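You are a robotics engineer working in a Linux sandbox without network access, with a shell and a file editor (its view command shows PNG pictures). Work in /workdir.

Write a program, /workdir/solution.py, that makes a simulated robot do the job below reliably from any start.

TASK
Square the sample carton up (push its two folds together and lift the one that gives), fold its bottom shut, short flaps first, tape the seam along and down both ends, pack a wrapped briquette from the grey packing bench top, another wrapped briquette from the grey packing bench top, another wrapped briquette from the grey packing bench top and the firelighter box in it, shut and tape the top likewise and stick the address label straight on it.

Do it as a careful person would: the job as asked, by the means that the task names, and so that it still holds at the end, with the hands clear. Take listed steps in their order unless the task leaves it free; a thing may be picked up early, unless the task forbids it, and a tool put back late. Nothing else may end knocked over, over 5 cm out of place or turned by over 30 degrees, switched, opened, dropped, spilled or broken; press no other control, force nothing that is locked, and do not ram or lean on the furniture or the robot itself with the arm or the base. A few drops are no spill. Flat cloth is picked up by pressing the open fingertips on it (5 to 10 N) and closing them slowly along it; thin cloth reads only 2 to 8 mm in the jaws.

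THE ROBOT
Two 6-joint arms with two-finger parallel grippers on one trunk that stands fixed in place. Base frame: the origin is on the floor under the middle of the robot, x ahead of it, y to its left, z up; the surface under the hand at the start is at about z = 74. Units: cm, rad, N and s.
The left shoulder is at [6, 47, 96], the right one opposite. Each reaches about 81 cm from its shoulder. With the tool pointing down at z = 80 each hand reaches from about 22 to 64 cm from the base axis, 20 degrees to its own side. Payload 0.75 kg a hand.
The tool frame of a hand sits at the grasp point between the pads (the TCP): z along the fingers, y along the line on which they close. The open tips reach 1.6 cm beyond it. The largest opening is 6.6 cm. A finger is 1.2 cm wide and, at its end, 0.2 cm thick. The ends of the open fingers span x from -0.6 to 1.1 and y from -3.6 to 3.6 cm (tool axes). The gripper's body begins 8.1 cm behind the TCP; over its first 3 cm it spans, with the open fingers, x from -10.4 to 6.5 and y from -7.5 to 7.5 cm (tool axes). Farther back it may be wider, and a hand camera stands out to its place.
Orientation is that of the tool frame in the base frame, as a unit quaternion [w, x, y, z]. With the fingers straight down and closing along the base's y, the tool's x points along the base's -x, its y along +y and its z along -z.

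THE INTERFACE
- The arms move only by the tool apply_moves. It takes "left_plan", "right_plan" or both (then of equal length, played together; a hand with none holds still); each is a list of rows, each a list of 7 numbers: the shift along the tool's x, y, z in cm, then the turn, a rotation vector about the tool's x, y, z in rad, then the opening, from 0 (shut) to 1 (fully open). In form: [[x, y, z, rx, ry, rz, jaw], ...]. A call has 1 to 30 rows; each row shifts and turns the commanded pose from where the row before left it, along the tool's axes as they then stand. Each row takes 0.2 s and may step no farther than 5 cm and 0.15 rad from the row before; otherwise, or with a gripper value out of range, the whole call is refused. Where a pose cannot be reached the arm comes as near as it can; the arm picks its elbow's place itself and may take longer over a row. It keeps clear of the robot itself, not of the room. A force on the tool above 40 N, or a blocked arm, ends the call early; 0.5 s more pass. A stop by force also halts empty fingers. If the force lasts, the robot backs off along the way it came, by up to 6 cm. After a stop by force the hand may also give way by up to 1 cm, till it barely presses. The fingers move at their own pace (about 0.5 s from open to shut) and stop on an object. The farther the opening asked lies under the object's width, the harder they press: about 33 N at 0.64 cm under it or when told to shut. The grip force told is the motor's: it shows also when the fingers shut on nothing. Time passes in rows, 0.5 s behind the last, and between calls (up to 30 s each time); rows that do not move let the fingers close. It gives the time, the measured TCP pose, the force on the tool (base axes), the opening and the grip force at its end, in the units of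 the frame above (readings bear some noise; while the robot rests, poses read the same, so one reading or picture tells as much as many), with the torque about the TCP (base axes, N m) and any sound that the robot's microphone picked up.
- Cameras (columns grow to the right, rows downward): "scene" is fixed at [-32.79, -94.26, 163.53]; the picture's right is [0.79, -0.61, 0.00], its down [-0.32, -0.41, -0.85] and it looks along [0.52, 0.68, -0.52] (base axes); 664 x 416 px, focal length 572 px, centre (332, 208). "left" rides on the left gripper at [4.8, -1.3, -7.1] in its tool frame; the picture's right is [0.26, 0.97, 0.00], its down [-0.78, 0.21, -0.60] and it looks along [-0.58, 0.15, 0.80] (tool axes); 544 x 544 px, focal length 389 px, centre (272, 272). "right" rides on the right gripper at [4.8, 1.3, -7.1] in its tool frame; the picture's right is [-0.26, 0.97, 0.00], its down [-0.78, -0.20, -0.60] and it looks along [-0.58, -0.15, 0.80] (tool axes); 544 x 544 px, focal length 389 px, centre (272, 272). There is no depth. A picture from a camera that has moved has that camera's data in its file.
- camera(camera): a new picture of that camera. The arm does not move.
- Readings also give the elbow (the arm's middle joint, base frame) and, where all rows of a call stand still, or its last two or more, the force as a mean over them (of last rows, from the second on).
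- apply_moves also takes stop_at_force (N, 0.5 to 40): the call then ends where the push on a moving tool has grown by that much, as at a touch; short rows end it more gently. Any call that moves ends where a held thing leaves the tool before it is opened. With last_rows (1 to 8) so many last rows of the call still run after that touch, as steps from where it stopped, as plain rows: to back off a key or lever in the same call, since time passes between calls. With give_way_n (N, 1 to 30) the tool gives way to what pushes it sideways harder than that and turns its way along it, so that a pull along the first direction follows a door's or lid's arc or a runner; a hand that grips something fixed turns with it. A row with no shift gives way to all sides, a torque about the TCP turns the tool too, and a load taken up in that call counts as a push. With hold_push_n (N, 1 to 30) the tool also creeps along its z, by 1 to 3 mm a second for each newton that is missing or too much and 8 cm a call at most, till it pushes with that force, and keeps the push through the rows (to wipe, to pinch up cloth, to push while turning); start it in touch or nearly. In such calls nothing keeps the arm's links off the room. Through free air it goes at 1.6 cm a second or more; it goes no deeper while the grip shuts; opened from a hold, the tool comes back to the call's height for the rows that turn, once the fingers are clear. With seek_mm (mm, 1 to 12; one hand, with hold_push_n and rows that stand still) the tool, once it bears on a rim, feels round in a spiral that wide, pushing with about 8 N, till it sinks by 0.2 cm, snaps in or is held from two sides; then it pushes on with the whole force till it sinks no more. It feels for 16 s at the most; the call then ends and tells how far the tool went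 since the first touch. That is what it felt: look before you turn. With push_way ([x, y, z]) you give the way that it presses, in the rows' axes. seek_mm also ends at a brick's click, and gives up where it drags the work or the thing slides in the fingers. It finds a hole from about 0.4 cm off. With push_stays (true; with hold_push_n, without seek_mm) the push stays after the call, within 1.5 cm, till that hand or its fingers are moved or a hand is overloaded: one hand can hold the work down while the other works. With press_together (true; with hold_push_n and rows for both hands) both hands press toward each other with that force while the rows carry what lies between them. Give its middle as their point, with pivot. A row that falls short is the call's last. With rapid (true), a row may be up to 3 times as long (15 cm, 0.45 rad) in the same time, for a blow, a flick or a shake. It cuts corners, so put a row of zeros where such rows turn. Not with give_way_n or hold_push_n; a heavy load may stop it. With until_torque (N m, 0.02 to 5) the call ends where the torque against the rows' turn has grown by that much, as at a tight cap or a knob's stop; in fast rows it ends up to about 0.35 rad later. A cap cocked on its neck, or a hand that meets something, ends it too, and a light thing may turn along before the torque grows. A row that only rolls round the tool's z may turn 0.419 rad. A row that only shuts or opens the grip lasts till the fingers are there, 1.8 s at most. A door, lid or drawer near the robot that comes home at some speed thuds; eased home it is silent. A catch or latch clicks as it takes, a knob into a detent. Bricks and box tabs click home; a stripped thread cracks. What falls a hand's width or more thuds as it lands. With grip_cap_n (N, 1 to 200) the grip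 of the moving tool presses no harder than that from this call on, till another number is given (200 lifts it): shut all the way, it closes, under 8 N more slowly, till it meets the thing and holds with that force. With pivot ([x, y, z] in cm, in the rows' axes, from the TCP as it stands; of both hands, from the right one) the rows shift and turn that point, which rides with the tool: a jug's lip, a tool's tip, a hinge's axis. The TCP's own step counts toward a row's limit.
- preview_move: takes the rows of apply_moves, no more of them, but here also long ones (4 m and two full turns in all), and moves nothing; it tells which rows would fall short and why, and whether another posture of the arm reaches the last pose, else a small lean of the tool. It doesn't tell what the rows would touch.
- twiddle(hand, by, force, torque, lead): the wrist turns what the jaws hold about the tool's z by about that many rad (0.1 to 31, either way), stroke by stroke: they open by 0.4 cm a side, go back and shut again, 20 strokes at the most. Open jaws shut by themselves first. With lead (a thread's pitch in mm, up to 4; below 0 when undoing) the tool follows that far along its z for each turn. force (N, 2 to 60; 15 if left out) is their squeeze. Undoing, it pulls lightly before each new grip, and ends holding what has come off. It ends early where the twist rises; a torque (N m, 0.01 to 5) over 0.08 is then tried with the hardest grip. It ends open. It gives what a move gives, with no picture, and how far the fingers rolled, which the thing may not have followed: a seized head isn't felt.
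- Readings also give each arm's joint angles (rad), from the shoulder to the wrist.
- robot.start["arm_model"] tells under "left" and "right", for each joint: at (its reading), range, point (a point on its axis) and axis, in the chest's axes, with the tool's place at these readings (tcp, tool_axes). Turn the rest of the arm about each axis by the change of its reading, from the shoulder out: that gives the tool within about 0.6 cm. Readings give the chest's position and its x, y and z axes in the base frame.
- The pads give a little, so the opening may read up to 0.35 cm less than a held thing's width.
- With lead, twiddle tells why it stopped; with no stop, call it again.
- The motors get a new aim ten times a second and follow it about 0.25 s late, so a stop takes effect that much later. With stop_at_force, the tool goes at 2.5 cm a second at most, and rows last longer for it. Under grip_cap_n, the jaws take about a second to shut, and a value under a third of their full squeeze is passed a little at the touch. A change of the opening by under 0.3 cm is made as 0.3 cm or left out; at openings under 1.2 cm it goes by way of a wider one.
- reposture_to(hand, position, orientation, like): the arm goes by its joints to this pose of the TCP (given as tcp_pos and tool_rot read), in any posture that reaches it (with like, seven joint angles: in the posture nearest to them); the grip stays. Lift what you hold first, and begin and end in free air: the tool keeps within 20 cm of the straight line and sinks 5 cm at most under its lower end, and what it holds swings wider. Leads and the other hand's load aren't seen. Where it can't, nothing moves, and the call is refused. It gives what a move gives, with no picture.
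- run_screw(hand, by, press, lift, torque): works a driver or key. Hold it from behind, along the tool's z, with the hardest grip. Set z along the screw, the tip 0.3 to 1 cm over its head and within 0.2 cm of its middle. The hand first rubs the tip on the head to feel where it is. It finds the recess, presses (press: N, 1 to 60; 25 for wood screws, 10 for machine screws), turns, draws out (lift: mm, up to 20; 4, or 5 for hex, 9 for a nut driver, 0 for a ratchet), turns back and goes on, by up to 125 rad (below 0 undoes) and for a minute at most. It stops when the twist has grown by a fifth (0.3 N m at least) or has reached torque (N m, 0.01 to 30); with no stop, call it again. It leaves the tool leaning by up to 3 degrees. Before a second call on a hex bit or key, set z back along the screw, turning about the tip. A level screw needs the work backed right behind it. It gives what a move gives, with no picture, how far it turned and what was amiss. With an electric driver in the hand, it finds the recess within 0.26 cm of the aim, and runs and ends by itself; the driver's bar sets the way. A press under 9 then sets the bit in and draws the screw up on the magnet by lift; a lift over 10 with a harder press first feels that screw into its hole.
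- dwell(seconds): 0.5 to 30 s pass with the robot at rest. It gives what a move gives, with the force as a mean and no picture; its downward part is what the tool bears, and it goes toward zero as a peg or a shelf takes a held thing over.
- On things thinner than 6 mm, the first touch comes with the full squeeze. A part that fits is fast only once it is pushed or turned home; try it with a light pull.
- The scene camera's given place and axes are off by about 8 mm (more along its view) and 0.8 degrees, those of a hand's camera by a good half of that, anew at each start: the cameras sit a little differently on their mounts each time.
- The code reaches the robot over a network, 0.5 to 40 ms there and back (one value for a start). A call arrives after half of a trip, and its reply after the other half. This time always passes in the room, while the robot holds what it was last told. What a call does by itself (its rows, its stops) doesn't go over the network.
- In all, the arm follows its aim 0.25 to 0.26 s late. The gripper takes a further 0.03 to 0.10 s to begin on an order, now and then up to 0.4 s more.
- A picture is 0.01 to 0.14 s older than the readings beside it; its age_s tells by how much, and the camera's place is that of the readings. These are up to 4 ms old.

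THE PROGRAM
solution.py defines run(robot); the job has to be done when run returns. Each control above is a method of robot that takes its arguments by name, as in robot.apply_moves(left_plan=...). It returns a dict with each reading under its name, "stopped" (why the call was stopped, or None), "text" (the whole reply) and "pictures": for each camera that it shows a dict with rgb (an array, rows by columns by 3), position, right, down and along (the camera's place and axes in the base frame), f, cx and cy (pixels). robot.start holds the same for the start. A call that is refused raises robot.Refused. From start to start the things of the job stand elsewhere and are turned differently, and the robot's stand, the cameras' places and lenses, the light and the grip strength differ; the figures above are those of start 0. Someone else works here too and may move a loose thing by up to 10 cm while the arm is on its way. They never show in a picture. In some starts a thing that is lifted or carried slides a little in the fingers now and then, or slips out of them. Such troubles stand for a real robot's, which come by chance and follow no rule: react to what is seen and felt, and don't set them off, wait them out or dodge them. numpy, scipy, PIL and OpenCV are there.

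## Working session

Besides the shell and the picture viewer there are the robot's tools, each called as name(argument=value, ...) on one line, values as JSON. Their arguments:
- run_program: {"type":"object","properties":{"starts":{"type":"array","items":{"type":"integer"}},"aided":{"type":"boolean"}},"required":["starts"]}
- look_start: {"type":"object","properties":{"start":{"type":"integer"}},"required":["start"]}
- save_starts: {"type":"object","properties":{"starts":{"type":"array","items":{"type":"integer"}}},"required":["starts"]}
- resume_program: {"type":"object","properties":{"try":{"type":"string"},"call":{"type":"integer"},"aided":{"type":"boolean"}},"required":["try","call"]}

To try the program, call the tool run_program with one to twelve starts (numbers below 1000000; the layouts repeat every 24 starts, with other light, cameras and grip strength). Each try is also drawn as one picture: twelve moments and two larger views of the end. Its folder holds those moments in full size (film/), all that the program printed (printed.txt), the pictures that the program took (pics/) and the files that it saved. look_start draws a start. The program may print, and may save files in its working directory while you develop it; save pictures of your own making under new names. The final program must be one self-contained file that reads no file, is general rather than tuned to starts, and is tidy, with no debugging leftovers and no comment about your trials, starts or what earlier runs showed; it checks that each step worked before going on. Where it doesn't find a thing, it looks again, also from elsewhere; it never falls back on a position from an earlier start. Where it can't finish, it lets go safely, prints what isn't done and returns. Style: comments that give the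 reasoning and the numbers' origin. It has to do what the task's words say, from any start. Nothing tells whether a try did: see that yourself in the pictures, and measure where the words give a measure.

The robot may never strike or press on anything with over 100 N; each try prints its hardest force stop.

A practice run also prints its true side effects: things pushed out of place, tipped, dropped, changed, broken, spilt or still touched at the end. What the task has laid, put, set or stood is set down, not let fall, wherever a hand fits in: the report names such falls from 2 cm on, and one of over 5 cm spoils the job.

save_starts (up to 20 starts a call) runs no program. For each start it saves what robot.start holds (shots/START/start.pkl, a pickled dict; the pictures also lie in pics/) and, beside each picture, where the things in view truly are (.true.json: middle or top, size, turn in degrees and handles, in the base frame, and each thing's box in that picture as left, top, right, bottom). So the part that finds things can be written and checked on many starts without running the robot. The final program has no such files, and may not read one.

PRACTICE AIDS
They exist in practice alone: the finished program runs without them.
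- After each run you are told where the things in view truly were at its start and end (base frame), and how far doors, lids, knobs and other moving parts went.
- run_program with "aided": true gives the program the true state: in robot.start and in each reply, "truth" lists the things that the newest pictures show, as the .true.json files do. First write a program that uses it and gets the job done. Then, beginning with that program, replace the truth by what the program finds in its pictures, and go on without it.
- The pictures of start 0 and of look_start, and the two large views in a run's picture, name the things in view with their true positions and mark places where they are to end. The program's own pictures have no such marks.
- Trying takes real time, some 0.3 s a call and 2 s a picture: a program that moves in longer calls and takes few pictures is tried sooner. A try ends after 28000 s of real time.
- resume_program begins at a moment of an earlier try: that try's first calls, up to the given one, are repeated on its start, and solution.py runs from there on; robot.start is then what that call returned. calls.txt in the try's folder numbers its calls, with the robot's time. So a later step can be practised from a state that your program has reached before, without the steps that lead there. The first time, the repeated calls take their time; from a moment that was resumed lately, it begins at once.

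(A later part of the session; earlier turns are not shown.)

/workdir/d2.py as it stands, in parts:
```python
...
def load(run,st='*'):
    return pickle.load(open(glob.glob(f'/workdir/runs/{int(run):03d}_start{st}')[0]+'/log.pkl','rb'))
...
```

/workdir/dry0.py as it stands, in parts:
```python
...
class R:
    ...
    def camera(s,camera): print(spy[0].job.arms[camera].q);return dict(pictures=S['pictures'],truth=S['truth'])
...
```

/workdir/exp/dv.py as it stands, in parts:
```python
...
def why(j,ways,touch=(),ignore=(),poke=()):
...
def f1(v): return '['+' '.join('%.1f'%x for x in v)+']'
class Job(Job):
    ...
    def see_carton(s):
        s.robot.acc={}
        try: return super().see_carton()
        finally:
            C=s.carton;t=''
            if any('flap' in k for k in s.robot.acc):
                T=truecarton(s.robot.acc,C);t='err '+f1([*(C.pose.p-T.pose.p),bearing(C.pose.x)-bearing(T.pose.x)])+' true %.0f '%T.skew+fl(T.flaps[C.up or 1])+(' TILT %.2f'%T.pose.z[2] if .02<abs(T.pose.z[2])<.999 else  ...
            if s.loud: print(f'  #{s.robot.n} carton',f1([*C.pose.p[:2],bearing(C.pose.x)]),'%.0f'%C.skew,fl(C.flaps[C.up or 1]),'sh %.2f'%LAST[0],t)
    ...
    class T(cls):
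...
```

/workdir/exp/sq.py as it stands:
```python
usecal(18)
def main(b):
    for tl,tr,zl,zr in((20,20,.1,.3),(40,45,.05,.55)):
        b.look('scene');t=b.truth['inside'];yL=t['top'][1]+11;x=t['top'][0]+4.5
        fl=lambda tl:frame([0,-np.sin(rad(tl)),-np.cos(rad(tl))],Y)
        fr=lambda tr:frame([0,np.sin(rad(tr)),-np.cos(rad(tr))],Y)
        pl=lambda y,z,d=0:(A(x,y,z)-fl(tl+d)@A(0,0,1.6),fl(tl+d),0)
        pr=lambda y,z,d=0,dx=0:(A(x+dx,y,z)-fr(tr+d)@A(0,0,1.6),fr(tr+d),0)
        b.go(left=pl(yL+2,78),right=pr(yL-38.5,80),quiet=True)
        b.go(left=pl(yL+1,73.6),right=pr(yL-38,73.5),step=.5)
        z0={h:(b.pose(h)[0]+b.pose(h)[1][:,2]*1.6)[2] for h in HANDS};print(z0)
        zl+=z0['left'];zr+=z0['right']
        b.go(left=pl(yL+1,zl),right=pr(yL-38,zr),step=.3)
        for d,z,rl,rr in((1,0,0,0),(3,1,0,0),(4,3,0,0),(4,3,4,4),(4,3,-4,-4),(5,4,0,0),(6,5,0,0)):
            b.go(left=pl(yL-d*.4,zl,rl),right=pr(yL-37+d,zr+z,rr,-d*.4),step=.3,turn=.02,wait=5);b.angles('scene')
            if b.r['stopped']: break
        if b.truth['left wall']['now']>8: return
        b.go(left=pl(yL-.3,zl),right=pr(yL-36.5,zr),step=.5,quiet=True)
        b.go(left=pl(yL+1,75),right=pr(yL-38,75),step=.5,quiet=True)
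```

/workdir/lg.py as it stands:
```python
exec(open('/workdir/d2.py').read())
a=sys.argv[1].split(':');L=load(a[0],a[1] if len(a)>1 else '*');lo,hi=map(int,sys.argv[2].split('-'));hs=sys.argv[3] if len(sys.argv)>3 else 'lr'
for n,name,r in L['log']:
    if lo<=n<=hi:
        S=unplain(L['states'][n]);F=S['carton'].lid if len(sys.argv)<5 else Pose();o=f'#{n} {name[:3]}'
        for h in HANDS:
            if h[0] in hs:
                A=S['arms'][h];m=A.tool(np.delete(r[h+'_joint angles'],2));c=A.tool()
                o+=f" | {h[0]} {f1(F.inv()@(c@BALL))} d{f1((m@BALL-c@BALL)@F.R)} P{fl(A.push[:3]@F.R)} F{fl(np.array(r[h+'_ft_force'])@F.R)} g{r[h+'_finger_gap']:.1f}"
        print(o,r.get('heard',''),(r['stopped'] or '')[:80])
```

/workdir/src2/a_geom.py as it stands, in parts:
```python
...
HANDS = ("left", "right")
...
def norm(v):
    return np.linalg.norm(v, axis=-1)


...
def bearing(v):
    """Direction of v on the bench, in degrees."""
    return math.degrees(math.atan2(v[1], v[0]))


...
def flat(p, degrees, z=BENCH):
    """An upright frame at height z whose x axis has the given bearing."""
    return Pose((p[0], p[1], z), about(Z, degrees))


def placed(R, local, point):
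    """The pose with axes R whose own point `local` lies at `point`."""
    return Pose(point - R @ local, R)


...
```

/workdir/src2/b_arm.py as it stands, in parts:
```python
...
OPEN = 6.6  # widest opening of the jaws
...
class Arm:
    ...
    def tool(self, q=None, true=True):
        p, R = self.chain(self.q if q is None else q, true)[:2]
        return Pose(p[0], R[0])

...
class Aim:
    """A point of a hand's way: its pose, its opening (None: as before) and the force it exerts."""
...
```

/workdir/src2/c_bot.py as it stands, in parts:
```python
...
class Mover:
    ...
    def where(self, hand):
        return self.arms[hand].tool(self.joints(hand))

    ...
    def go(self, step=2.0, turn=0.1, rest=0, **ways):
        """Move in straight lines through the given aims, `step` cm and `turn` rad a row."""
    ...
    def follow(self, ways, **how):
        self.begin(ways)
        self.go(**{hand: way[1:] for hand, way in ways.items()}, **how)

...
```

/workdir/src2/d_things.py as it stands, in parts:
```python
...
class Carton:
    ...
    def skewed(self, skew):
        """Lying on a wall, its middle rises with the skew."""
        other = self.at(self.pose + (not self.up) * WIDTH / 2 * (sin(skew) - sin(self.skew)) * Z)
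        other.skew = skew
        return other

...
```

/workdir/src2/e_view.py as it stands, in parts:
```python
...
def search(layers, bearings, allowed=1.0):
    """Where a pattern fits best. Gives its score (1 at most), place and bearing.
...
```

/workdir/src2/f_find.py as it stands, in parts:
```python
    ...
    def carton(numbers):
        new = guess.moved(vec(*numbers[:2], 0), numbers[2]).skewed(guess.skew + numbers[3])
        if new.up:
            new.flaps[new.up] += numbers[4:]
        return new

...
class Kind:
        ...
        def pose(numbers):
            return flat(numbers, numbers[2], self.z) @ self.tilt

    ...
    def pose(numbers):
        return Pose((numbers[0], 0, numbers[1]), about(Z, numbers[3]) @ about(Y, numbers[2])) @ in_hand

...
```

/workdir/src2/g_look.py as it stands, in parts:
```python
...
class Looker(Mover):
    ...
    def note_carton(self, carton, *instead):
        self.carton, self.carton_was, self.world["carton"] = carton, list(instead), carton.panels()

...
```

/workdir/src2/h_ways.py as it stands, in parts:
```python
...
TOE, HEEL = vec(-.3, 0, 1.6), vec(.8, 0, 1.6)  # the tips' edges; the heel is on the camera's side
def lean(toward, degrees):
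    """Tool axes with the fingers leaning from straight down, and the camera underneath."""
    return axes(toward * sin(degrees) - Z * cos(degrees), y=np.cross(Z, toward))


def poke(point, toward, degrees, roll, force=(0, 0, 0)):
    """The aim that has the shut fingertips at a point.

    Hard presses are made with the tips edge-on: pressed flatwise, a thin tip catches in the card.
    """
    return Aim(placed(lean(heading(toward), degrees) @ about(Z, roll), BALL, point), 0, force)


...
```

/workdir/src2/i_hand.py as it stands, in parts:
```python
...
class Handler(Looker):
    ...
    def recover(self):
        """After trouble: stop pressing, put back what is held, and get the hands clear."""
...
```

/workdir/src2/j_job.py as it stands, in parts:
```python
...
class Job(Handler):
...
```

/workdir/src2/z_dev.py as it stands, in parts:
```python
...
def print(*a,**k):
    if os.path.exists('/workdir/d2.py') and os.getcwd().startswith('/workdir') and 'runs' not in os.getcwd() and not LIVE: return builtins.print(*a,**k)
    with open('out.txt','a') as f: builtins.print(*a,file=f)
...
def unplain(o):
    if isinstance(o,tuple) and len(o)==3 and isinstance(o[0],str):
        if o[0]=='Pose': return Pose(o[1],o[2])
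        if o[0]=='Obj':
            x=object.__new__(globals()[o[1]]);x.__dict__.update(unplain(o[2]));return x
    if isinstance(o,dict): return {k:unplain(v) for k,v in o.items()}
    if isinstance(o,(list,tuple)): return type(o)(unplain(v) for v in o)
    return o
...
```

```bash
cd /workdir; ./tr 91
```

```text
## start120
  NO ROOM turn the carton [(15, 5, 10, 0), (15, -5, 40, 90)]  l/23: carton r15 s7 0.9; r/23: joint1 r2 -0.2; carton r12 s7 0.2;
  NO ROOM turn the carton [(15, 5, 10, 0), (15, -10, 25, 90)]  l/17: r/17: joint1 r2 -0.2; robot r10 s26 -0.2; carton r7 s7 0.5;
  !! #271  < tack take_gun>
tack the bottom shut: the tape gun has turned in the fingers.
  !! #380  < tape>
tape the bottom: the tape is not all along the seam and down both ends.
  NO ROOM turn the carton over [(20, -40, 40), (0, -40, 40)]  l/39: r/39: wrist 0.7; robot r0 s18 -0.5;
  !! #453  < open_top stand turning_ways choose_pair >
turn the carton over and open its top: there is no room to turn the carton over.
  !! #463  < open_top stand turning_ways choose_pair >
  !! #473  < open_top stand turning_ways choose_pair >
GAVE UP
END 482 1056.1
## start121
  !! #120  < square>
square the carton: the carton does not stay square.
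  !! #140  < square>
  !! #160  < square>
GAVE UP
END 169 317.2
## start122
  !! #120  < square>
square the carton: the carton does not stay square.
  !! #140  < square>
  !! #160  < square>
GAVE UP
END 169 321.8
## start125
  !! #128  < square>
square the carton: the carton does not stay square.
  !! #148  < square>
  !! #168  < square>
GAVE UP
END 177 343.8
## start127
  #756 LABEL [-0.9 3.1 0.6]
  #771 LABEL [-0.4 2.9 -0.5]
END 778 1791.5
## start129
  !! #120  < square go go play>
square the carton: stopped in row 11 (right hand): the force on the tool passed its limit at 40 N (the readings are from after the stop); the commanded pose is now the me
  !! #328  < tape roll_tape go go joint2=0.19 r13/14>
tape the bottom: the right arm cannot reach along its way.
  !! #392  < tape roll_tape go go joint2=0.19 r13/14>
  !! #455  < tape roll_tape go go joint2=0.19 r13/14>
GAVE UP
END 469 1112.5
## start130
  !! #111  < square>
square the carton: the carton does not stay square.
  !! #131  < square>
  !! #151  < square>
GAVE UP
END 161 321.6
## start132
  !! #129  < square>
square the carton: the carton does not stay square.
  !! #149  < square>
  !! #169  < square>
GAVE UP
END 178 347.4
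## start135
  #679 LABEL [-0.0 2.9 0.3]
  #695 LABEL [0.2 3.0 0.3]
END 702 1647.3
## start137
  !! #120  < square>
square the carton: the carton does not stay square.
  !! #140  < square>
  !! #160  < square>
GAVE UP
END 186 389.0
## start139
  !! #108  < square>
square the carton: the carton does not stay square.
  !! #128  < square>
  !! #148  < square>
GAVE UP
END 157 284.6
## start141
  !! #204  < fold_long>
fold the bottom's long flaps: a long flap has not folded.
  !! #264  < tack take_gun>
tack the bottom shut: the tape gun has turned in the fingers.
  !! #767  < tape>
tape the top: the tape is not all along the seam and down both ends.
  !! #816  < return_gun put follow go go play>
put the tape gun back: stopped in row 20 (left hand): the held thing left the tool; the commanded pose is now the measured one.
  !! #819  < return_gun put follow begin travel>
put the tape gun back: the left arm finds no clear way.
  !! #821  < return_gun put follow begin travel>
  !! #826  < tape look begin travel>
tape the top: the left arm finds no clear way.
  !! #832  < tape take_gun begin travel>
GAVE UP
  !! #834  < return_gun put follow begin travel>
gun: the left arm finds no clear way.
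  !! #836  < return_gun put follow begin travel>
  !! #838  < return_gun put follow begin travel>
  !! #842  < finish recover put follow begin travel>
finish: the left arm finds no clear way.
  !! #846  < finish recover put follow begin travel>
  !! #850  < finish recover put follow begin travel>
END 852 1961.7
```

```bash
cd /workdir && ls runs/081_start96 runs/091_start121; ls; cut -c1-200 runs/091_start121/out.txt | tail -22; cat tmp/sq.py; ./py lg.py 91:121 108-114 lr 1; ./py lg.py 91:135 95-108 lr 1
```

```text
runs/081_start96:
calls.txt
film
film.png
log.pkl
out.txt
pics
printed.txt
solution.py

runs/091_start121:
calls.txt
film
film.png
log.pkl
out.txt
pics
printed.txt
solution.py
build.py
calfit.py
calfit2.py
d2.py
dev.py
dry.py
dry0.py
ed.py
exp
fmap.py
go
lg.py
m
mk.py
mont.py
pics
py
runs
servo.py
shots
show.py
sim.py
simall
solution.py
src
src2
src2_old
start0
tapes.py
tmp
tr
unf.py
  #120 carton [39.5 23.1 67.6] 3 [0 0 0 0] sh 0.95 err [-0.4 0.3 0.0 0.2] true 2 [0 0 0 0]
  !! #120  < wrapped square>
Trying to square the carton: the carton does not stay square.
#121 reposture left [ 0.    0.01  0.    0.01 -0.   -0.    0.  ]
#122 reposture right [ 0.    0.02  0.    0.01 -0.    0.    0.  ]
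  #128 carton [39.5 23.1 67.5] 2 [0 0 0 0] sh 0.96 err [-0.4 0.3 -0.0 0.2] true 2 [nan 0 0 0]
  #140 carton [40.0 24.1 68.1] 2 [0 0 0 0] sh 0.94 err [-0.3 0.3 0.0 0.2] true 2 [0 0 0 0]
  !! #140  < wrapped square>
Trying to square the carton: the carton does not stay square.
#141 reposture left [ 0.    0.01  0.    0.01 -0.   -0.    0.  ]
#142 reposture right [ 0.    0.02  0.    0.01 -0.    0.    0.  ]
  #148 carton [40.0 24.0 68.1] 2 [0 0 0 0] sh 0.96 err [-0.4 0.3 -0.0 0.2] true 2 [nan 0 0 0]
  #160 carton [40.3 25.1 68.8] 2 [0 0 0 0] sh 0.91 err [-0.4 0.3 -0.0 0.2] true 2 [0 0 0 0]
  !! #160  < wrapped square>
Trying to square the carton: the carton does not stay square.
#161 reposture left [ 0.    0.01  0.    0.01 -0.   -0.    0.  ]
#162 reposture right [ 0.    0.02  0.    0.01 -0.    0.    0.  ]
GAVE UP
  #165 tape gun [38.5 49.4 29.1] err [-0.6 0.2 0.1]
#166 reposture left [ 0.    0.01  0.    0.01 -0.   -0.    0.  ]
#167 reposture right [ 0.    0.02  0.    0.01 -0.    0.    0.  ]
END 169 317.2
exec(open('/workdir/d2.py').read())
import re
for run in map(int,sys.argv[1:]):
  for d in sorted(glob.glob(f'runs/{run:03d}_start*')):
    st=d.split('start')[1];T=open(d+'/out.txt').read();m=re.search(r'== 2.*\n  #(\d+) carton (\[.*?\]).*err (\[.*?\]).*\n(.*)',T)
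    if not m: continue
    j=jobat(run,int(m[1])+1,st);r,o=j.roomiest(SQUARING_LEANS,functools.partial(squaring_ways,j.carton),1,-.6,touch=('bench',),ignore=('carton',))
    P=j.rate(squaring_ways(j.carton,*o),99)[1];c=[]
    for h in HANDS:
        a=j.arms[h];q=P[h][3];x=j.carton.pose.x;c.append((a.tool(q+a.sag(q)-a.sag(q,np.r_[x,0,0,0])).p-a.tool(q).p)@np.c_[x,Z])
    print(st,m[2],o,'give',*[np.round(x,2) for x in c],re.search(r'(true \d+|stopped)',T[m.start(4):])[0])
#109 app | l [46.9 40.6 79.5] d[-0.0 0.0 0.2] P[0 0 0] F[1 -0 1] g6.6 | r [35.3 0.3 101.3] d[0.0 0.1 0.3] P[0 0 0] F[-3 -3 -1] g6.6  
#110 app | l [46.9 40.6 79.5] d[-0.1 0.1 0.1] P[0 0 0] F[1 0 1] g6.6 | r [31.1 3.4 79.5] d[0.1 0.1 0.5] P[0 0 0] F[0 2 1] g6.6  
#111 app | l [45.3 36.9 75.9] d[0.4 2.4 -0.4] P[0 0 0] F[7 7 -6] g6.6 | r [32.0 5.4 84.3] d[-0.0 -0.6 -0.7] P[0 0 0] F[1 -1 1] g6.6  
#112 app | l [43.6 32.9 77.7] d[0.7 2.6 -0.3] P[0 0 0] F[7 9 -5] g6.6 | r [30.3 1.4 84.5] d[0.0 -0.7 -0.7] P[0 0 0] F[-0 -2 -0] g6.6  
#113 app | l [46.8 40.4 75.1] d[0.3 0.3 0.0] P[0 0 0] F[2 0 -2] g6.6 | r [31.1 3.4 75.2] d[-0.1 -0.1 -0.4] P[0 0 0] F[2 5 -3] g6.6  
#114 app | l [46.9 40.6 79.5] d[0.1 0.1 0.1] P[0 0 0] F[1 1 -3] g6.6 | r [31.1 3.4 79.5] d[-0.1 -0.1 -0.4] P[0 0 0] F[-1 -0 -3] g6.6  
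#95 app | l [33.3 49.9 104.3] d[-0.0 -0.0 0.0] P[0 0 0] F[-2 0 -2] g6.5 | r [30.1 9.5 79.3] d[-0.1 0.1 0.2] P[0 0 0] F[0 1 1] g6.5  
#96 app | l [41.8 48.2 79.5] d[-0.0 0.1 0.1] P[0 0 0] F[1 -0 1] g6.5 | r [30.1 9.5 79.3] d[-0.1 0.1 0.2] P[0 0 0] F[0 0 1] g6.5  
#97 app | l [40.7 44.4 75.9] d[0.1 0.9 -0.2] P[0 0 0] F[5 5 -4] g6.5 | r [30.7 11.6 84.2] d[-0.0 -0.4 -1.0] P[0 0 0] F[2 4 -1] g6.5  
#98 app | l [39.4 40.2 77.7] d[0.2 0.7 -0.1] P[0 0 0] F[4 4 -3] g6.5 | r [29.5 7.5 84.4] d[-0.0 -0.3 -0.8] P[0 0 0] F[1 2 -1] g6.5  
#99 app | l [37.1 32.6 91.5] d[0.4 1.4 -0.4] P[0 0 0] F[6 8 -4] g6.5 | r [32.5 17.6 88.6] d[0.2 -0.0 0.6] P[0 0 0] F[-0 -2 4] g6.5  
#100 app | l [37.1 32.6 91.5] d[0.4 1.3 -0.2] P[0 0 0] F[5 8 -2] g6.5 | r [32.5 17.6 88.6] d[0.2 -0.1 0.6] P[0 0 0] F[-2 -6 3] g6.5  
#101 app | l [40.4 43.5 76.9] d[0.1 -0.1 -0.1] P[0 0 0] F[-1 -1 -4] g6.5 | r [31.5 14.3 88.6] d[-0.2 0.1 -0.7] P[0 0 0] F[3 6 -1] g6.5  
#102 app | l [40.5 43.8 77.5] d[-0.1 -0.1 -0.1] P[0 0 0] F[-1 -0 -4] g6.5 | r [31.4 14.0 88.6] d[-0.1 0.1 -0.6] P[0 0 0] F[2 8 -1] g6.5  
#103 app | l [40.5 43.8 77.5] d[0.0 -0.0 -0.1] P[0 0 0] F[1 -0 -2] g6.5 | r [35.2 8.5 98.3] d[0.1 -0.1 0.3] P[0 0 0] F[-4 -5 -1] g6.5  
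#104 dwe | l [40.5 43.8 77.5] d[0.0 -0.0 -0.1] P[0 0 0] F[-0 -0 -3] g6.5 | r [35.2 8.5 98.3] d[0.1 -0.1 0.2] P[0 0 0] F[-4 -5 -1] g6.5  
#106 app | l [33.4 48.7 100.7] d[0.0 -0.0 0.1] P[0 0 0] F[2 -0 0] g6.5 | r [35.2 8.5 98.3] d[0.1 -0.0 0.3] P[0 0 0] F[-4 -4 -1] g6.5  
#107 dwe | l [33.4 48.7 100.7] d[-0.0 0.0 0.0] P[0 0 0] F[3 1 -1] g6.5 | r [35.2 8.5 98.3] d[0.1 -0.0 0.3] P[0 0 0] F[-4 -4 -1] g6.5  
```

```bash
cd /workdir; for r in 078_start74 081_start96; do echo "### $r"; grep -n "^SQUARING_LEANS" runs/$r/solution.py; awk '/^def squaring_ways/,/^def turning_way/' runs/$r/solution.py | grep -v '^$' | tail -22; awk '/    def square\(self/,/def turning_ways/' runs/$r/solution.py; done; cat exp/sqtrace.py
```

```text
### 078_start74
1601:SQUARING_LEANS = [(left, right) for right in (12, 20, 28, 40) for left in (23, 12)]
    """Each hand sets both fingertips against a fold; the right fold is the one that gives.
    The creases keep only a little over half of a bend, so the carton is rocked onto its lower
    crease and pushed on to 156 degrees. Each stage is the skew, then (along, up, lean) for each
    hand. The fingers taper by 20 degrees, so at that lean their side is upright.
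    """
    def rocked(skew, rock, left, right, spare=.2):
        return (skew, (LENGTH * (cos(rock) - .5) + spare, LENGTH * sin(rock) + .2, left),
                (-LENGTH / 2 - WIDTH * cos(skew - rock) - spare, WIDTH * sin(skew - rock) - .7, right))
    fold, up = LENGTH / 2 + WIDTH / 2 * cos(carton.skew), max(WIDTH * sin(carton.skew) - .7, -.2)
    stop = (fold + .6, -.15, 0)
    stages = [(180, (fold + .9, 5, 0), (-fold - 1.2, up + 5, 0)), (180, stop, (-fold - 1.2, up, 0)),
              (5, stop, (-16, -.2, 0)), (20, stop, (-14.9, 6, 0)), (36, stop, (-13.9, 9.5, 0)),
              rocked(53, 8, 30, 18), rocked(80, 18, 40, 30), rocked(100, 23, 48, 35),
              rocked(116, 26, 48, 35), rocked(126, 36, 50, 40), rocked(136, 46, 52, 45),
              *[rocked(90 + rock, rock, 52, 48) for rock in (56, 66, 56, 41, 25)],
              rocked(100, 10, 50, 40), rocked(92, 2, 50, 40, 2.5), rocked(98, 8, 50, 40, 4)]
    middle, x = flat(carton.pose.p, 0).p + .35 * Z, carton.pose.x
    return {hand: [Aim(placed(lean(-side * x, max(tilt, first)), TOE,
                              middle + along * x + up * Z), OPEN)
                   for along, up, tilt in (stage[side] for stage in stages if stage[0] > carton.skew)]
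            for hand, side, first in zip(HANDS, (1, -1), first_leans)}
def turning_way(carton, goal, degrees, hand, spin_, first, last):
    def square(self):
        self.see_carton()
        if self.carton.skew < 80:
            before = self.carton
            ways = self.plan("square the carton", SQUARING_LEANS, functools.partial(squaring_ways, before),
                             1, -.6, touch=("bench",), ignore=("carton",))
            self.begin(ways)
            self.note_carton(*[before.skewed(skew) for skew in (88, 60, 30, 2)])
            self.go(step=.8, rest=5, **{hand: way[1:-6] for hand, way in ways.items()})
            self.go(step=.8, **{hand: way[-6:] for hand, way in ways.items()})
            self.see_carton()
        if self.carton.skew < 80:
            raise Trouble("the carton does not stay square")

    def turning_ways(self, carton, up):
### 081_start96
1607:SQUARING_LEANS = [(left, right) for right in (12, 20, 28, 40) for left in (23, 12)]
    hand. The fingers taper by 20 degrees, so at that lean their side is upright.
    """
    def rocked(skew, rock, left, right, spare=.2):
        return (skew, (LENGTH * (cos(rock) - .5) + spare, LENGTH * sin(rock) + .2, left),
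                (-LENGTH / 2 - WIDTH * cos(skew - rock) - spare, WIDTH * sin(skew - rock) - .7, right))
    fold, up = LENGTH / 2 + WIDTH / 2 * cos(carton.skew), max(WIDTH * sin(carton.skew) - .7, -.2)
    stop = (fold + .6, -.15, 0)
    stages = [(180, (fold + .9, 5, 0), (-fold - 1.2, up + 5, 0)), (180, stop, (-fold - 1.2, up, 0)),
              (5, stop, (-16, -.2, 0)), (20, stop, (-14.9, 6, 0)), (36, stop, (-13.9, 9.5, 0)),
              rocked(53, 8, 30, 18), rocked(80, 18, 40, 30), rocked(100, 23, 48, 35),
              rocked(116, 26, 48, 35), rocked(126, 36, 50, 40),
              *[rocked(90 + rock, rock, 52, 45) for rock in (44, 51, 41, 25)],
              rocked(100, 10, 50, 40), rocked(92, 2, 50, 40, 2.5), rocked(98, 8, 50, 40, 4)]
    stages = [stage for stage in stages if stage[0] > 1.3 * carton.skew]
    if carton.skew > 40:  # half open already: it has to be squeezed before it can be rocked
        stages.insert(2, rocked(carton.skew + 12, 0, 30, 18))
    middle, x = flat(carton.pose.p, 0).p + .35 * Z, carton.pose.x
    return {hand: [Aim(placed(lean(-side * x, max(tilt, first)), TOE,
                              middle + along * x + up * Z), OPEN)
                   for along, up, tilt in (stage[side] for stage in stages)]
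            for hand, side, first in zip(HANDS, (1, -1), first_leans)}
def turning_way(carton, goal, degrees, hand, spin_, first, last):
    def square(self):
        self.see_carton()
        if self.carton.skew < 80:
            before = self.carton
            ways = self.plan("square the carton", SQUARING_LEANS, functools.partial(squaring_ways, before),
                             1, -.6, touch=("bench",), ignore=("carton",))
            self.begin(ways)
            self.note_carton(*[before.skewed(skew) for skew in (88, 60, 30, 2)])
            self.go(step=.8, rest=15, **{hand: way[1:-5] for hand, way in ways.items()})
            self.go(step=.8, **{hand: way[-5:] for hand, way in ways.items()})
            self.see_carton()
        if self.carton.skew < 80:
            raise Trouble("the carton does not stay square")

    def turning_ways(self, carton, up):
class Job(Job):
    def go(s,step=2.,turn=.1,rest=0,**w):
        if s.k in TR2 and len(w)==2 and isinstance(w['left'],list) and len(w['left'])>4:
            F=Pose(s.carton.pose.p*vec(1,1,0)+74*Z,s.carton.lid.R)
            for a,b in zip(w['left'],w['right']):
                super().go(step,turn,0,left=[a],right=[b]);r=s.robot;r.camera(camera='scene');o=f'#{r.n}'
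                try:
                    C=truecarton(r.fresh,s.carton);G=C.pose
                    o+=' C'+f1(F.inv()@G.p)+' x'+f1(10*G.x@F.R)+' z'+f1(10*G.z@F.R)+' sk%.0f'%C.skew
                    for h,i in zip(HANDS,(1,3)):
                        o+=f' | {h[0]}'+f1(C.wall(i)[0].inv()@(s.where(h)@BALL))+'d'+f1(-s.lag(h)@F.R)+fl(np.array(s.reply[h+'_ft_force'])@F.R)
                except Exception as e: o+=repr(e)
                print(o)
        else: super().go(step,turn,rest,**w)
```

```bash
cd /workdir && cat > tmp/sq2.py <<'EOF'
exec(open('/workdir/d2.py').read())
import re
for run in map(int,sys.argv[1:]):
  for d in sorted(glob.glob(f'runs/{run:03d}_start*')):
    st=d.split('start')[1];T=open(d+'/out.txt').read();m=re.search(r'== 2.*@(\d+)',T)
    if not m: continue
    L=load(run,st);o=f'{run}:{st}';k=0
    for n,name,r in L['log']:
        if n>int(m[1]) and name=='apply_moves' and len(L['states'][n]['carton_was'])==3 and k<3:
            S=unplain(L['states'][n]);x=S['carton'].pose.x;k+=1;W=[]
            for h in HANDS:
                A=S['arms'][h];W.append((A.tool(np.delete(r[h+'_joint angles'],2))@TOE,A.tool()@TOE))
            if k==1: o+=' '+f1([*S['carton'].pose.p[:2],bearing(x)])
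            o+=f" | span {norm(W[0][0]-W[1][0]):.1f}/{norm(W[0][1]-W[1][1]):.1f} zl{W[0][0][2]-74:.1f} zr{W[1][0][2]-74:.1f} F{np.array(r['left_ft_force'])@x:.0f} {'STOP' if r['stopped'] else ''}"
    print(o)
EOF
./py tmp/sq2.py 77 78 81 91
```

```text
77:53 [35.5 20.1 79.9] | span 36.7/33.9 zl1.4 zr9.1 F11  | span 17.2/16.7 zl15.1 zr15.2 F1  | span 15.9/11.1 zl21.1 zr13.7 F19 
77:56 [38.3 19.8 74.6] | span 36.8/33.9 zl1.4 zr9.0 F10  | span 17.2/16.7 zl14.9 zr15.2 F3  | span 16.1/11.1 zl20.8 zr13.9 F18 
77:58 [34.5 13.9 80.9] | span 34.2/33.9 zl1.6 zr9.8 F0  | span 16.9/16.7 zl15.0 zr14.4 F0  | span 11.2/11.1 zl20.4 zr14.5 F-0 
77:59 [35.3 23.8 80.1] | span 36.8/33.9 zl1.7 zr9.0 F13  | span 17.2/16.7 zl15.1 zr13.8 F2  | span 16.4/11.1 zl21.2 zr12.2 F17 
77:60 [37.6 22.2 66.5] | span 33.8/33.9 zl1.8 zr9.5 F1  | span 16.7/16.7 zl15.2 zr14.0 F2  | span 11.2/11.1 zl20.5 zr14.2 F1 
77:61 [34.6 19.2 89.8] | span 36.6/33.9 zl1.7 zr9.4 F9  | span 17.1/16.7 zl15.2 zr15.5 F1  | span 15.9/11.1 zl21.0 zr14.1 F17 
77:64 [37.7 25.6 78.4] | span 35.1/33.9 zl1.7 zr9.3 F5  | span 17.0/16.7 zl15.2 zr15.4 F2  | span 16.0/11.1 zl21.0 zr13.6 F17 
77:67 [34.9 14.7 70.5] | span 36.8/33.9 zl1.4 zr9.3 F11  | span 16.7/16.7 zl15.1 zr15.2 F1  | span 16.3/11.1 zl21.1 zr13.5 F19 
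77:69 [37.4 28.1 82.4] | span 35.1/33.9 zl1.7 zr9.3 F5  | span 17.0/16.7 zl15.0 zr15.2 F3  | span 16.0/11.1 zl21.1 zr13.7 F17 
77:70 [34.8 30.0 73.7] | span 35.5/33.9 zl1.6 zr9.3 F6  | span 17.1/16.7 zl15.1 zr15.3 F5  | span 16.1/11.1 zl20.5 zr14.2 F26 
77:71 [33.5 24.0 90.6] | span 36.6/33.9 zl1.6 zr9.1 F9  | span 17.0/16.7 zl15.1 zr15.3 F1  | span 15.7/11.1 zl20.9 zr13.9 F17 
78:72 [33.4 28.3 87.5] | span 34.9/33.9 zl1.7 zr9.2 F5  | span 17.0/16.7 zl15.3 zr15.2 F1  | span 16.0/11.1 zl21.4 zr13.5 F17 
78:74 [36.5 16.5 66.6] | span 36.8/33.9 zl1.3 zr9.4 F10  | span 17.3/16.7 zl14.9 zr14.1 F3  | span 16.1/11.1 zl21.2 zr12.8 F13 
78:78 [34.8 11.6 82.2] | span 36.7/33.9 zl1.4 zr9.4 F9  | span 22.4/16.7 zl14.5 zr13.2 F21  | span 16.0/11.1 zl21.3 zr13.1 F15 
78:79 [34.3 28.0 89.5] | span 35.6/33.9 zl1.6 zr9.2 F6  | span 17.1/16.7 zl15.0 zr15.1 F1  | span 16.1/11.1 zl21.0 zr13.8 F18 
78:81 [32.3 31.7 80.3] | span 34.8/33.9 zl1.6 zr9.1 F5  | span 16.8/16.7 zl15.1 zr15.3 F4  | span 15.8/11.1 zl20.6 zr13.9 F27 
78:84 [36.5 22.3 66.7] | span 36.6/33.9 zl1.4 zr9.2 F11  | span 17.2/16.7 zl15.1 zr13.9 F2  | span 16.3/11.1 zl20.8 zr12.4 F15 
78:86 [33.5 19.9 90.4] | span 36.8/33.9 zl1.3 zr9.2 F10  | span 17.3/16.7 zl15.1 zr14.0 F2  | span 16.3/11.1 zl21.1 zr13.0 F17 
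78:87 [34.6 27.8 80.0] | span 36.8/33.9 zl1.6 zr8.8 F13  | span 17.3/16.7 zl15.1 zr13.8 F3  | span 16.2/11.1 zl21.2 zr12.0 F18 
78:89 [35.6 21.6 80.2] | span 36.8/33.9 zl1.5 zr9.3 F12  | span 17.4/16.7 zl15.2 zr14.0 F1  | span 16.2/11.1 zl21.3 zr12.6 F16 
78:90 [35.0 13.9 81.1] | span 36.7/33.9 zl1.1 zr9.2 F10  | span 17.4/16.7 zl15.0 zr14.0 F1  | span 16.1/11.1 zl21.2 zr13.1 F16 
78:93 [35.5 27.6 86.2] | span 35.2/33.9 zl1.5 zr9.1 F5  | span 17.0/16.7 zl15.1 zr15.3 F2  | span 16.1/11.1 zl21.0 zr13.7 F19 
78:94 [34.8 29.9 73.4] | span 35.1/33.9 zl1.6 zr9.2 F5  | span 16.9/16.7 zl15.1 zr15.3 F2  | span 15.9/11.1 zl20.8 zr13.8 F25 
81:100 [35.8 20.1 73.8] | span 36.7/33.9 zl1.4 zr9.1 F11  | span 17.5/16.7 zl15.1 zr14.0 F2  | span 16.1/14.6 zl17.6 zr13.7 F5 
81:101 [35.5 20.2 80.2] | span 36.6/33.9 zl1.5 zr9.4 F11  | span 17.5/16.7 zl15.1 zr14.1 F1  | span 16.0/14.6 zl17.6 zr14.1 F4 
81:103 [33.7 28.1 88.8] | span 35.0/33.9 zl1.8 zr9.2 F5  | span 16.9/16.7 zl15.3 zr15.1 F1  | span 16.0/14.6 zl17.6 zr15.0 F7 
81:104 [37.5 19.8 74.3] | span 36.8/33.9 zl1.4 zr9.3 F11  | span 17.4/16.7 zl15.0 zr14.2 F1  | span 16.2/14.6 zl17.5 zr14.0 F5 
81:108 [36.8 22.0 66.9] | span 36.8/33.9 zl1.3 zr9.0 F12  | span 36.7/16.7 zl7.2 zr11.3 F2 STOP | span 41.4/41.4 zl7.2 zr24.2 F1 
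81:110 [34.3 19.1 90.1] | span 36.7/33.9 zl1.4 zr9.3 F10  | span 17.2/16.7 zl15.1 zr13.9 F2  | span 16.2/14.6 zl17.5 zr14.0 F6 
81:116 [34.8 20.4 73.4] | span 36.7/33.9 zl1.4 zr9.0 F12  | span 17.4/16.7 zl15.1 zr13.8 F2  | span 16.2/14.6 zl17.5 zr13.7 F6 
81:117 [36.9 28.0 80.8] | span 35.3/33.9 zl1.5 zr9.1 F6  | span 17.1/16.7 zl15.0 zr15.3 F3  | span 16.1/14.6 zl17.4 zr15.2 F8 
81:96 [33.4 28.1 86.5] | span 34.9/33.9 zl1.5 zr9.2 F4  | span 16.9/16.7 zl15.0 zr15.3 F2  | span 15.9/14.6 zl17.4 zr15.2 F9 
81:97 [36.6 22.1 66.5] | span 36.6/33.9 zl1.3 zr9.0 F12  | span 17.2/16.7 zl15.0 zr14.0 F3  | span 16.0/14.6 zl17.4 zr13.9 F6 
81:99 [37.6 19.8 87.4] | span 36.8/33.9 zl1.4 zr9.3 F8  | span 22.4/16.7 zl14.9 zr12.7 F17  | span 17.5/14.6 zl17.7 zr12.8 F7 
91:120 [33.7 28.1 86.5] | span 34.9/33.9 zl1.7 zr9.5 F4  | span 34.5/33.5 zl3.5 zr9.6 F4  | span 16.0/14.6 zl17.4 zr15.2 F8 
91:121 [39.1 22.1 67.1] | span 36.7/33.9 zl1.4 zr9.3 F9  | span 36.6/33.5 zl3.3 zr9.5 F11  | span 39.4/38.8 zl0.9 zr0.5 F1 
91:122 [36.8 17.2 66.6] | span 36.7/33.9 zl1.4 zr9.5 F9  | span 36.7/33.5 zl3.1 zr9.6 F10  | span 39.4/38.8 zl0.6 zr0.6 F0 
91:125 [34.6 20.0 74.8] | span 36.6/33.9 zl1.6 zr9.3 F12  | span 36.7/33.5 zl3.2 zr9.3 F12  | span 39.5/38.8 zl1.1 zr0.5 F0 
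91:127 [34.0 29.0 87.7] | span 35.0/33.9 zl1.7 zr9.2 F5  | span 34.5/33.5 zl3.4 zr9.6 F5  | span 15.9/14.6 zl17.4 zr15.0 F9 
91:129 [32.4 31.1 81.7] | span 37.8/33.9 zl0.3 zr0.7 F-0 STOP | span 38.0/38.0 zl5.2 zr0.7 F-0  | span 38.1/37.8 zl5.2 zr5.2 F-1 
91:130 [34.3 14.1 90.3] | span 36.7/33.9 zl1.3 zr9.4 F9  | span 36.6/33.5 zl3.1 zr9.8 F11  | span 39.1/38.8 zl0.9 zr0.8 F-0 
91:132 [38.3 22.0 65.9] | span 36.7/33.9 zl1.4 zr9.1 F11  | span 36.8/33.5 zl3.3 zr9.1 F12  | span 39.3/38.8 zl0.8 zr0.3 F1 
91:135 [36.0 29.0 73.1] | span 35.1/33.9 zl1.5 zr9.1 F6  | span 34.4/33.5 zl3.5 zr9.5 F5  | span 15.8/14.6 zl17.2 zr15.2 F10 
91:137 [34.0 23.0 88.1] | span 36.8/33.9 zl1.6 zr9.2 F11  | span 36.7/33.5 zl3.4 zr9.5 F12  | span 39.0/38.8 zl1.1 zr0.5 F0 
91:139 [35.1 14.8 70.4] | span 36.8/33.9 zl1.2 zr9.3 F9  | span 36.9/33.5 zl3.0 zr9.8 F11  | span 39.2/38.8 zl0.9 zr0.5 F1 
91:141 [33.9 28.8 83.4] | span 34.7/33.9 zl1.8 zr9.2 F5  | span 34.3/33.5 zl3.6 zr9.4 F5  | span 15.9/14.6 zl17.4 zr15.2 F10 
```

```bash
cd /workdir && cat src2/d_things.py | sed -n 5,72p; cat > exp/o.py <<'EOF'
Job.loud=0
def skew(j):
    j.robot.camera(camera='scene');T=j.robot.fresh
    return np.mean([T[k]['now'] if k!='back wall' else 180-T[k]['now'] for k in('left wall','right wall','back wall') if k in T])
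CONF=[(24,12,1.5,-.2),(24,28,1.5,-.2),(35,12,1.5,-.2),(35,35,1.5,-.2),(12,28,1.5,-.2),(24,12,0,-.2),(35,35,1.5,.35),(24,20,1.5,-.2)]
def main(j):
    j.robot.verbose=False
    for ll,rl,lift,up in CONF:
        j.note_carton(j.carton.skewed(2));j.see_carton();C=j.carton;mid,x=flat(C.pose.p,0).p+.35*Z,C.pose.x
        def aim(side,along,up,f): return Aim(placed(lean(-side*x,ll if side>0 else rl),TOE,mid+side*along*x+up*Z),OPEN,-side*f*x)
        W={'left':[aim(1,19.4,5,0),aim(1,19.3,-.15,0),aim(1,18.5,-.15,5),aim(1,18.5,-.15,5)],'right':[aim(-1,19.7,5,0),aim(-1,19.7,up,0),aim(-1,18.5,up,5),aim(-1,18.5,up+lift,5)]}
        o=f'{ll} {rl} {lift} {up} sk {skew(j):.1f}'+why(j,W,touch=('bench',),ignore=('carton',))
        try:
            j.follow(W,step=.6)
            for f in range(5,33,3):
                j.go(left=aim(1,18.5,-.15,f),right=aim(-1,18.5,up+lift,f));s=skew(j)
                o+=f"\n    {f}: F{j.reply['left_ft_force']@x:.0f}/{j.reply['right_ft_force']@x:.0f} Fz{j.reply['left_ft_force'][2]:.0f}/{j.reply['right_ft_force'][2]:.0f} span {norm(j.where('left')@TOE-j.where('right')@TOE):.1f} z {(j.where('left')@TOE)[2]-74:.1f}/{(j.where('right')@TOE)[2]-74:.1f} sk {s:.1f}"*(s>2.5 or f in(5,17,32))
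                if s>3: break
            j.go(step=.6,**{h:w[::-1] for h,w in W.items()})
        except Trouble as e: o+=str(e)[:70];j.recover()
        s=skew(j);print(o,'after',s)
        if s>2.05:
            p=C.pose@(0,.3,0);how=bearing(p-j.arms['left'].shoulder),10,0
            j.follow({'left':[poke(p+9*Z,*how),poke(p,*how),poke(p,*how,-10*Z),poke(p,*how,-10*Z)]},step=.7,rest=10);j.go(left=poke(p+6*Z,*how))
EOF
./m 91:121 110
```

```text
# ----------------------------------------------------------------------------------------------

LENGTH, WIDTH, BOARD = 22.0, 15.0, 0.3  # the carton's inside, and its card
LONG_HINGE, SHORT_HINGE = 5.1, 4.7  # from the middle of the walls to the flaps' creases
LID = 5.25  # and to the outside of the shut flaps
FLAP = 7.55
BOTTOM, TOP = -1, 1


class Carton:
    """x runs along the seams, z toward the top, from the middle. Walls 0 and 2 are the long ones.

    As the flat carton lies, wall 0 is on the bench and x points to the left fold.
    """

    def __init__(self, pose, skew):
        self.pose, self.skew = pose, skew  # skew: degrees between the walls at the two folds
        self.flaps = {end: np.zeros(4) for end in (BOTTOM, TOP)}  # degrees inward

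    def wall(self, i):
        """The frame in the middle of a wall's inner face (y inward), and its half sizes."""
        a, b = LENGTH / 2 * X, WIDTH / 2 * heading(180 - self.skew)
        middle, along = ((-b, a), (a, b), (b, -a), (-a, -b))[i]
        frame = self.pose @ Pose(middle, axes(Z, x=along))
        return frame, norm(along), SHORT_HINGE if i % 2 else LONG_HINGE

    def flap(self, end, i, degrees=None):
        """The frame on a flap's crease: z out along the flap, y to its inner side."""
        frame, _, hinge = self.wall(i)
        a = self.flaps[end][i] if degrees is None else degrees
        return frame @ Pose(end * hinge * Z, axes((0, sin(a), end * cos(a)), x=end * X))

    def panels(self):
        boxes = []
        for i in range(4):
            frame, half, hinge = self.wall(i)
            boxes.append(block(frame, (-half, -BOARD, -hinge), (half, 0, hinge)))
            boxes += [block(self.flap(end, i), (BOARD - half, -BOARD, 0), (half - BOARD, 0, FLAP))
                      for end in (BOTTOM, TOP)]
        return boxes

    def points(self):
        grid = vec(*itertools.product(np.linspace(-1, 1, 5), [0], (-1, 0, 1)))
        return np.vstack([frame @ (half * grid) for frame, half in self.panels()])

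    def at(self, pose):
        other = copy.deepcopy(self)
        other.pose = pose
        return other

    def moved(self, shift, degrees):
        return self.at(Pose(self.pose.p + shift, about(Z, degrees) @ self.pose.R))

    def skewed(self, skew):
        """Lying on a wall, its middle rises with the skew."""
        other = self.at(self.pose + (not self.up) * WIDTH / 2 * (sin(skew) - sin(self.skew)) * Z)
        other.skew = skew
        return other

    @property
    def up(self):
        """The end that is uppermost, or 0 while the carton lies on a wall."""
        return round(self.pose.z[2])

    @property
    def lid(self):
        """The upright frame in the middle of the upper end's seam, once that is shut."""
        return Pose(self.pose.p + LID * Z, axes(Z, x=self.pose.x))
```

resume_program(try="091_start121", call=110, aided=true)

```text
start 121: the program ran to its end; ended at 518 s after 426 calls; force stops 1, the hardest at 40 N; side effects: none; picture: runs/092_start121/film.png
truly, at the start (base frame, cm): wrapped briquette middle [33.4, -3.9, 75.9], turned 9.0 degrees; sample carton inside top [35.1, 31.1, 81.8], turned -129.0 degrees; wrapped briquette middle [26.4, -24.0, 75.9], turned -24.0 degrees; wrapped briquette middle [28.3, -13.4, 75.9], turned 15.0 degrees; firelighter box middle [46.8, -29.1, 75.5], turned -163.0 degrees; address label middle [46.7, -6.7, 81.5], turned -77.0 degrees; label feeder middle [49.2, -6.1, 77.7], turned -77.0 degrees; sample carton left wall middle [40.7, 31.1, 74.8], turned to 2.0 degrees (shut 90.0, open 0.0); sample carton left top flap middle [47.4, 25.8, 74.8], turned to 0.0 degrees (shut 90.0, open 0.0); sample carton front top flap middle [45.5, 22.8, 74.2], turned to 0.0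 degrees (shut 90.0, open 0.0); sample carton back wall middle [29.2, 16.6, 75.1], turned to 178.0 degrees (shut 90.0, open 0.0); sample carton back top flap middle [36.1, 11.1, 75.1], turned to 0.0 degrees (shut 90.0, open 0.0); sample carton left bottom flap middle [34.1, 36.4, 74.8], turned to 0.0 degrees (shut 90.0, open 0.0); sample carton front bottom flap middle [31.6, 33.9, 74.2], turned to 0.0 degrees (shut 90.0, open 0.0); sample carton right top flap middle [33.6, 8.6, 74.4], turned to -0.0 degrees (shut 90.0, open 0.0); sample carton right wall middle [27.0, 13.9, 74.4], turned to 2.0 degrees (shut 90.0, open 0.0)
truly, at the end (base frame, cm): sample carton middle [21.3, -1.9, 74.3], turned -104.0 degrees; wrapped briquette middle [39.0, -20.7, 75.9], turned 34.0 degrees; sample carton inside top [17.0, -0.9, 82.0], turned -104.0 degrees; wrapped briquette middle [23.4, -34.5, 75.9], turned -12.0 degrees; wrapped briquette middle [24.4, -30.9, 75.9], turned -12.0 degrees; firelighter box middle [46.8, -29.1, 75.5], turned -163.0 degrees; address label middle [46.7, -6.7, 81.5], turned -77.0 degrees; sample carton left wall middle [22.2, 1.5, 75.0], turned to 2.0 degrees (shut 90.0, open 0.0); sample carton left top flap middle [30.4, -0.5, 75.0], turned to 0.1 degrees (shut 90.0, open 0.0); sample carton left bottom flap middle [13.9, 3.5, 75.0], turned to 0.0 degrees (shut 90.0, open 0.0); sample carton back wall middle [17.8, -16.4, 75.0], turned to 178.0 degrees (shut 90.0, open 0.0); sample carton back top flap middle [26.4, -18.6, 75.0], turned to 0.5 degrees (shut 90.0, open 0.0); sample carton front top flap middle [30.0, -4.0, 74.3], turned to 0.1 degrees (shut 90.0, open 0.0); label feeder middle [49.2, -6.1, 77.7], turned -77.0 degrees; grate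 middle [39.0, -53.2, 74.8], turned 0.0 degrees
truly, parts that move: sample carton left wall turns from 90 (shut) to 0 (open) degrees: 2 at the start, 2 to 2 on the way, 2 at the end; sample carton left top flap turns from 90 (shut) to 0 (open) degrees: 0 at the start, 0 to 0.1 on the way, 0.1 at the end; sample carton front top flap turns from 90 (shut) to 0 (open) degrees: 0 at the start, 0 to 0.1 on the way, 0.1 at the end; sample carton back wall turns from 90 (shut) to 0 (open) degrees: 178 at the start, 178 to 178 on the way, 178 at the end; sample carton back top flap turns from 90 (shut) to 0 (open) degrees: 0 at the start, 0 to 0.5 on the way, 0.5 at the end; sample carton left bottom flap turns from 90 (shut) to 0 (open) degrees: 0 at the start, 0 to 0 on the way, 0 at the end; sample carton front bottom flap turns from 90 (shut) to 0 (open) degrees: 0 at the start, 0 to 0.1 on the way, 0 at the end; sample carton right top flap turns from 90 (shut) to 0 (open) degrees: -0 at the start, -0 to -0 on the way, -0 at the end
```

```bash
cd /workdir && cut -c1-170 runs/092_start121/out.txt | grep -v "^#"
```

```text
24 12 1.5 -0.2 sk 2.0 l/7: r/7:
    5: F1/-0 Fz-1/-3 span 35.6 z 0.5/1.7 sk 2.0
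    17: F7/2 Fz3/-2 span 32.5 z 0.5/3.1 sk 2.0
    32: F-1/3 Fz1/-2 span 25.8 z 0.7/4.6 sk 2.0 after 2.0
24 28 1.5 -0.2 sk 2.0 l/7: r/7: robot r5 s17 -4.3;
    5: F2/1 Fz0/-3 span 35.8 z 0.4/7.7 sk 2.0
    17: F0/1 Fz-0/-2 span 32.3 z 0.6/8.8 sk 2.0
    32: F3/-1 Fz2/-2 span 28.3 z 0.6/10.3 sk 2.0 after 2.0
35 12 1.5 -0.2 sk 2.0 l/7: r/7: robot r4 s4 -6.8; third briquette r3 s8 -1.1;
    5: F13/0 Fz12/-2 span 37.3 z 0.7/10.2 sk 2.0
    17: F1/0 Fz3/-1 span 32.1 z 0.8/11.3 sk 2.0
    32: F2/-1 Fz3/-1 span 28.1 z 1.0/12.6 sk 2.0 after 2.0
35 35 1.5 -0.2 sk 2.0 l/7: r/7: robot r3 s2 -9.0; first briquette r3 s10 -0.2;
    5: F14/-1 Fz20/-1 span 36.1 z 0.7/10.1 sk 2.0
    17: F0/-3 Fz2/1 span 31.3 z 0.9/11.3 sk 2.0
    32: F2/-3 Fz2/-1 span 27.5 z 1.1/12.4 sk 2.0 after 2.0
12 28 1.5 -0.2 sk 2.0 l/7: robot r5 s12 0.9; r/7: robot r3 s2 -9.3; first briquette r5 s9 -0.2;
    5: F2/0 Fz-0/-3 span 36.3 z 0.4/10.5 sk 2.0
    17: F1/-3 Fz-1/1 span 33.5 z 0.6/11.5 sk 2.0
    32: F1/-2 Fz-2/0 span 29.3 z 1.0/12.4 sk 2.0 after 2.0
24 12 0 -0.2 sk 2.0 l/7: robot r5 s12 -0.9; r/7: wrist 0.8; robot r3 s2 -8.6;
    5: F3/-2 Fz2/0 span 36.6 z 0.7/9.6 sk 2.0
    17: F2/-2 Fz2/0 span 33.6 z 1.1/10.1 sk 2.0
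    32: F2/-2 Fz1/0 span 31.6 z 1.2/10.8 sk 2.0 after 2.0
35 35 1.5 0.35 sk 2.0 l/7: robot r5 s12 -1.6; r/7: robot r3 s2 -9.1;stopped in row 3 (left hand): the force on the tool passed its limit a after 2.0
24 20 1.5 -0.2 sk 2.0 l/7: robot r5 s12 -2.0; r/7: wrist -4.7; robot r6 s1 -8.9;
    5: F6/1 Fz5/-1 span 33.8 z 0.6/11.6 sk 2.0
    17: F2/-2 Fz-2/-0 span 32.5 z 0.6/12.4 sk 2.0
    32: F3/-1 Fz-1/1 span 31.5 z 0.7/13.2 sk 2.0 after 2.0
```

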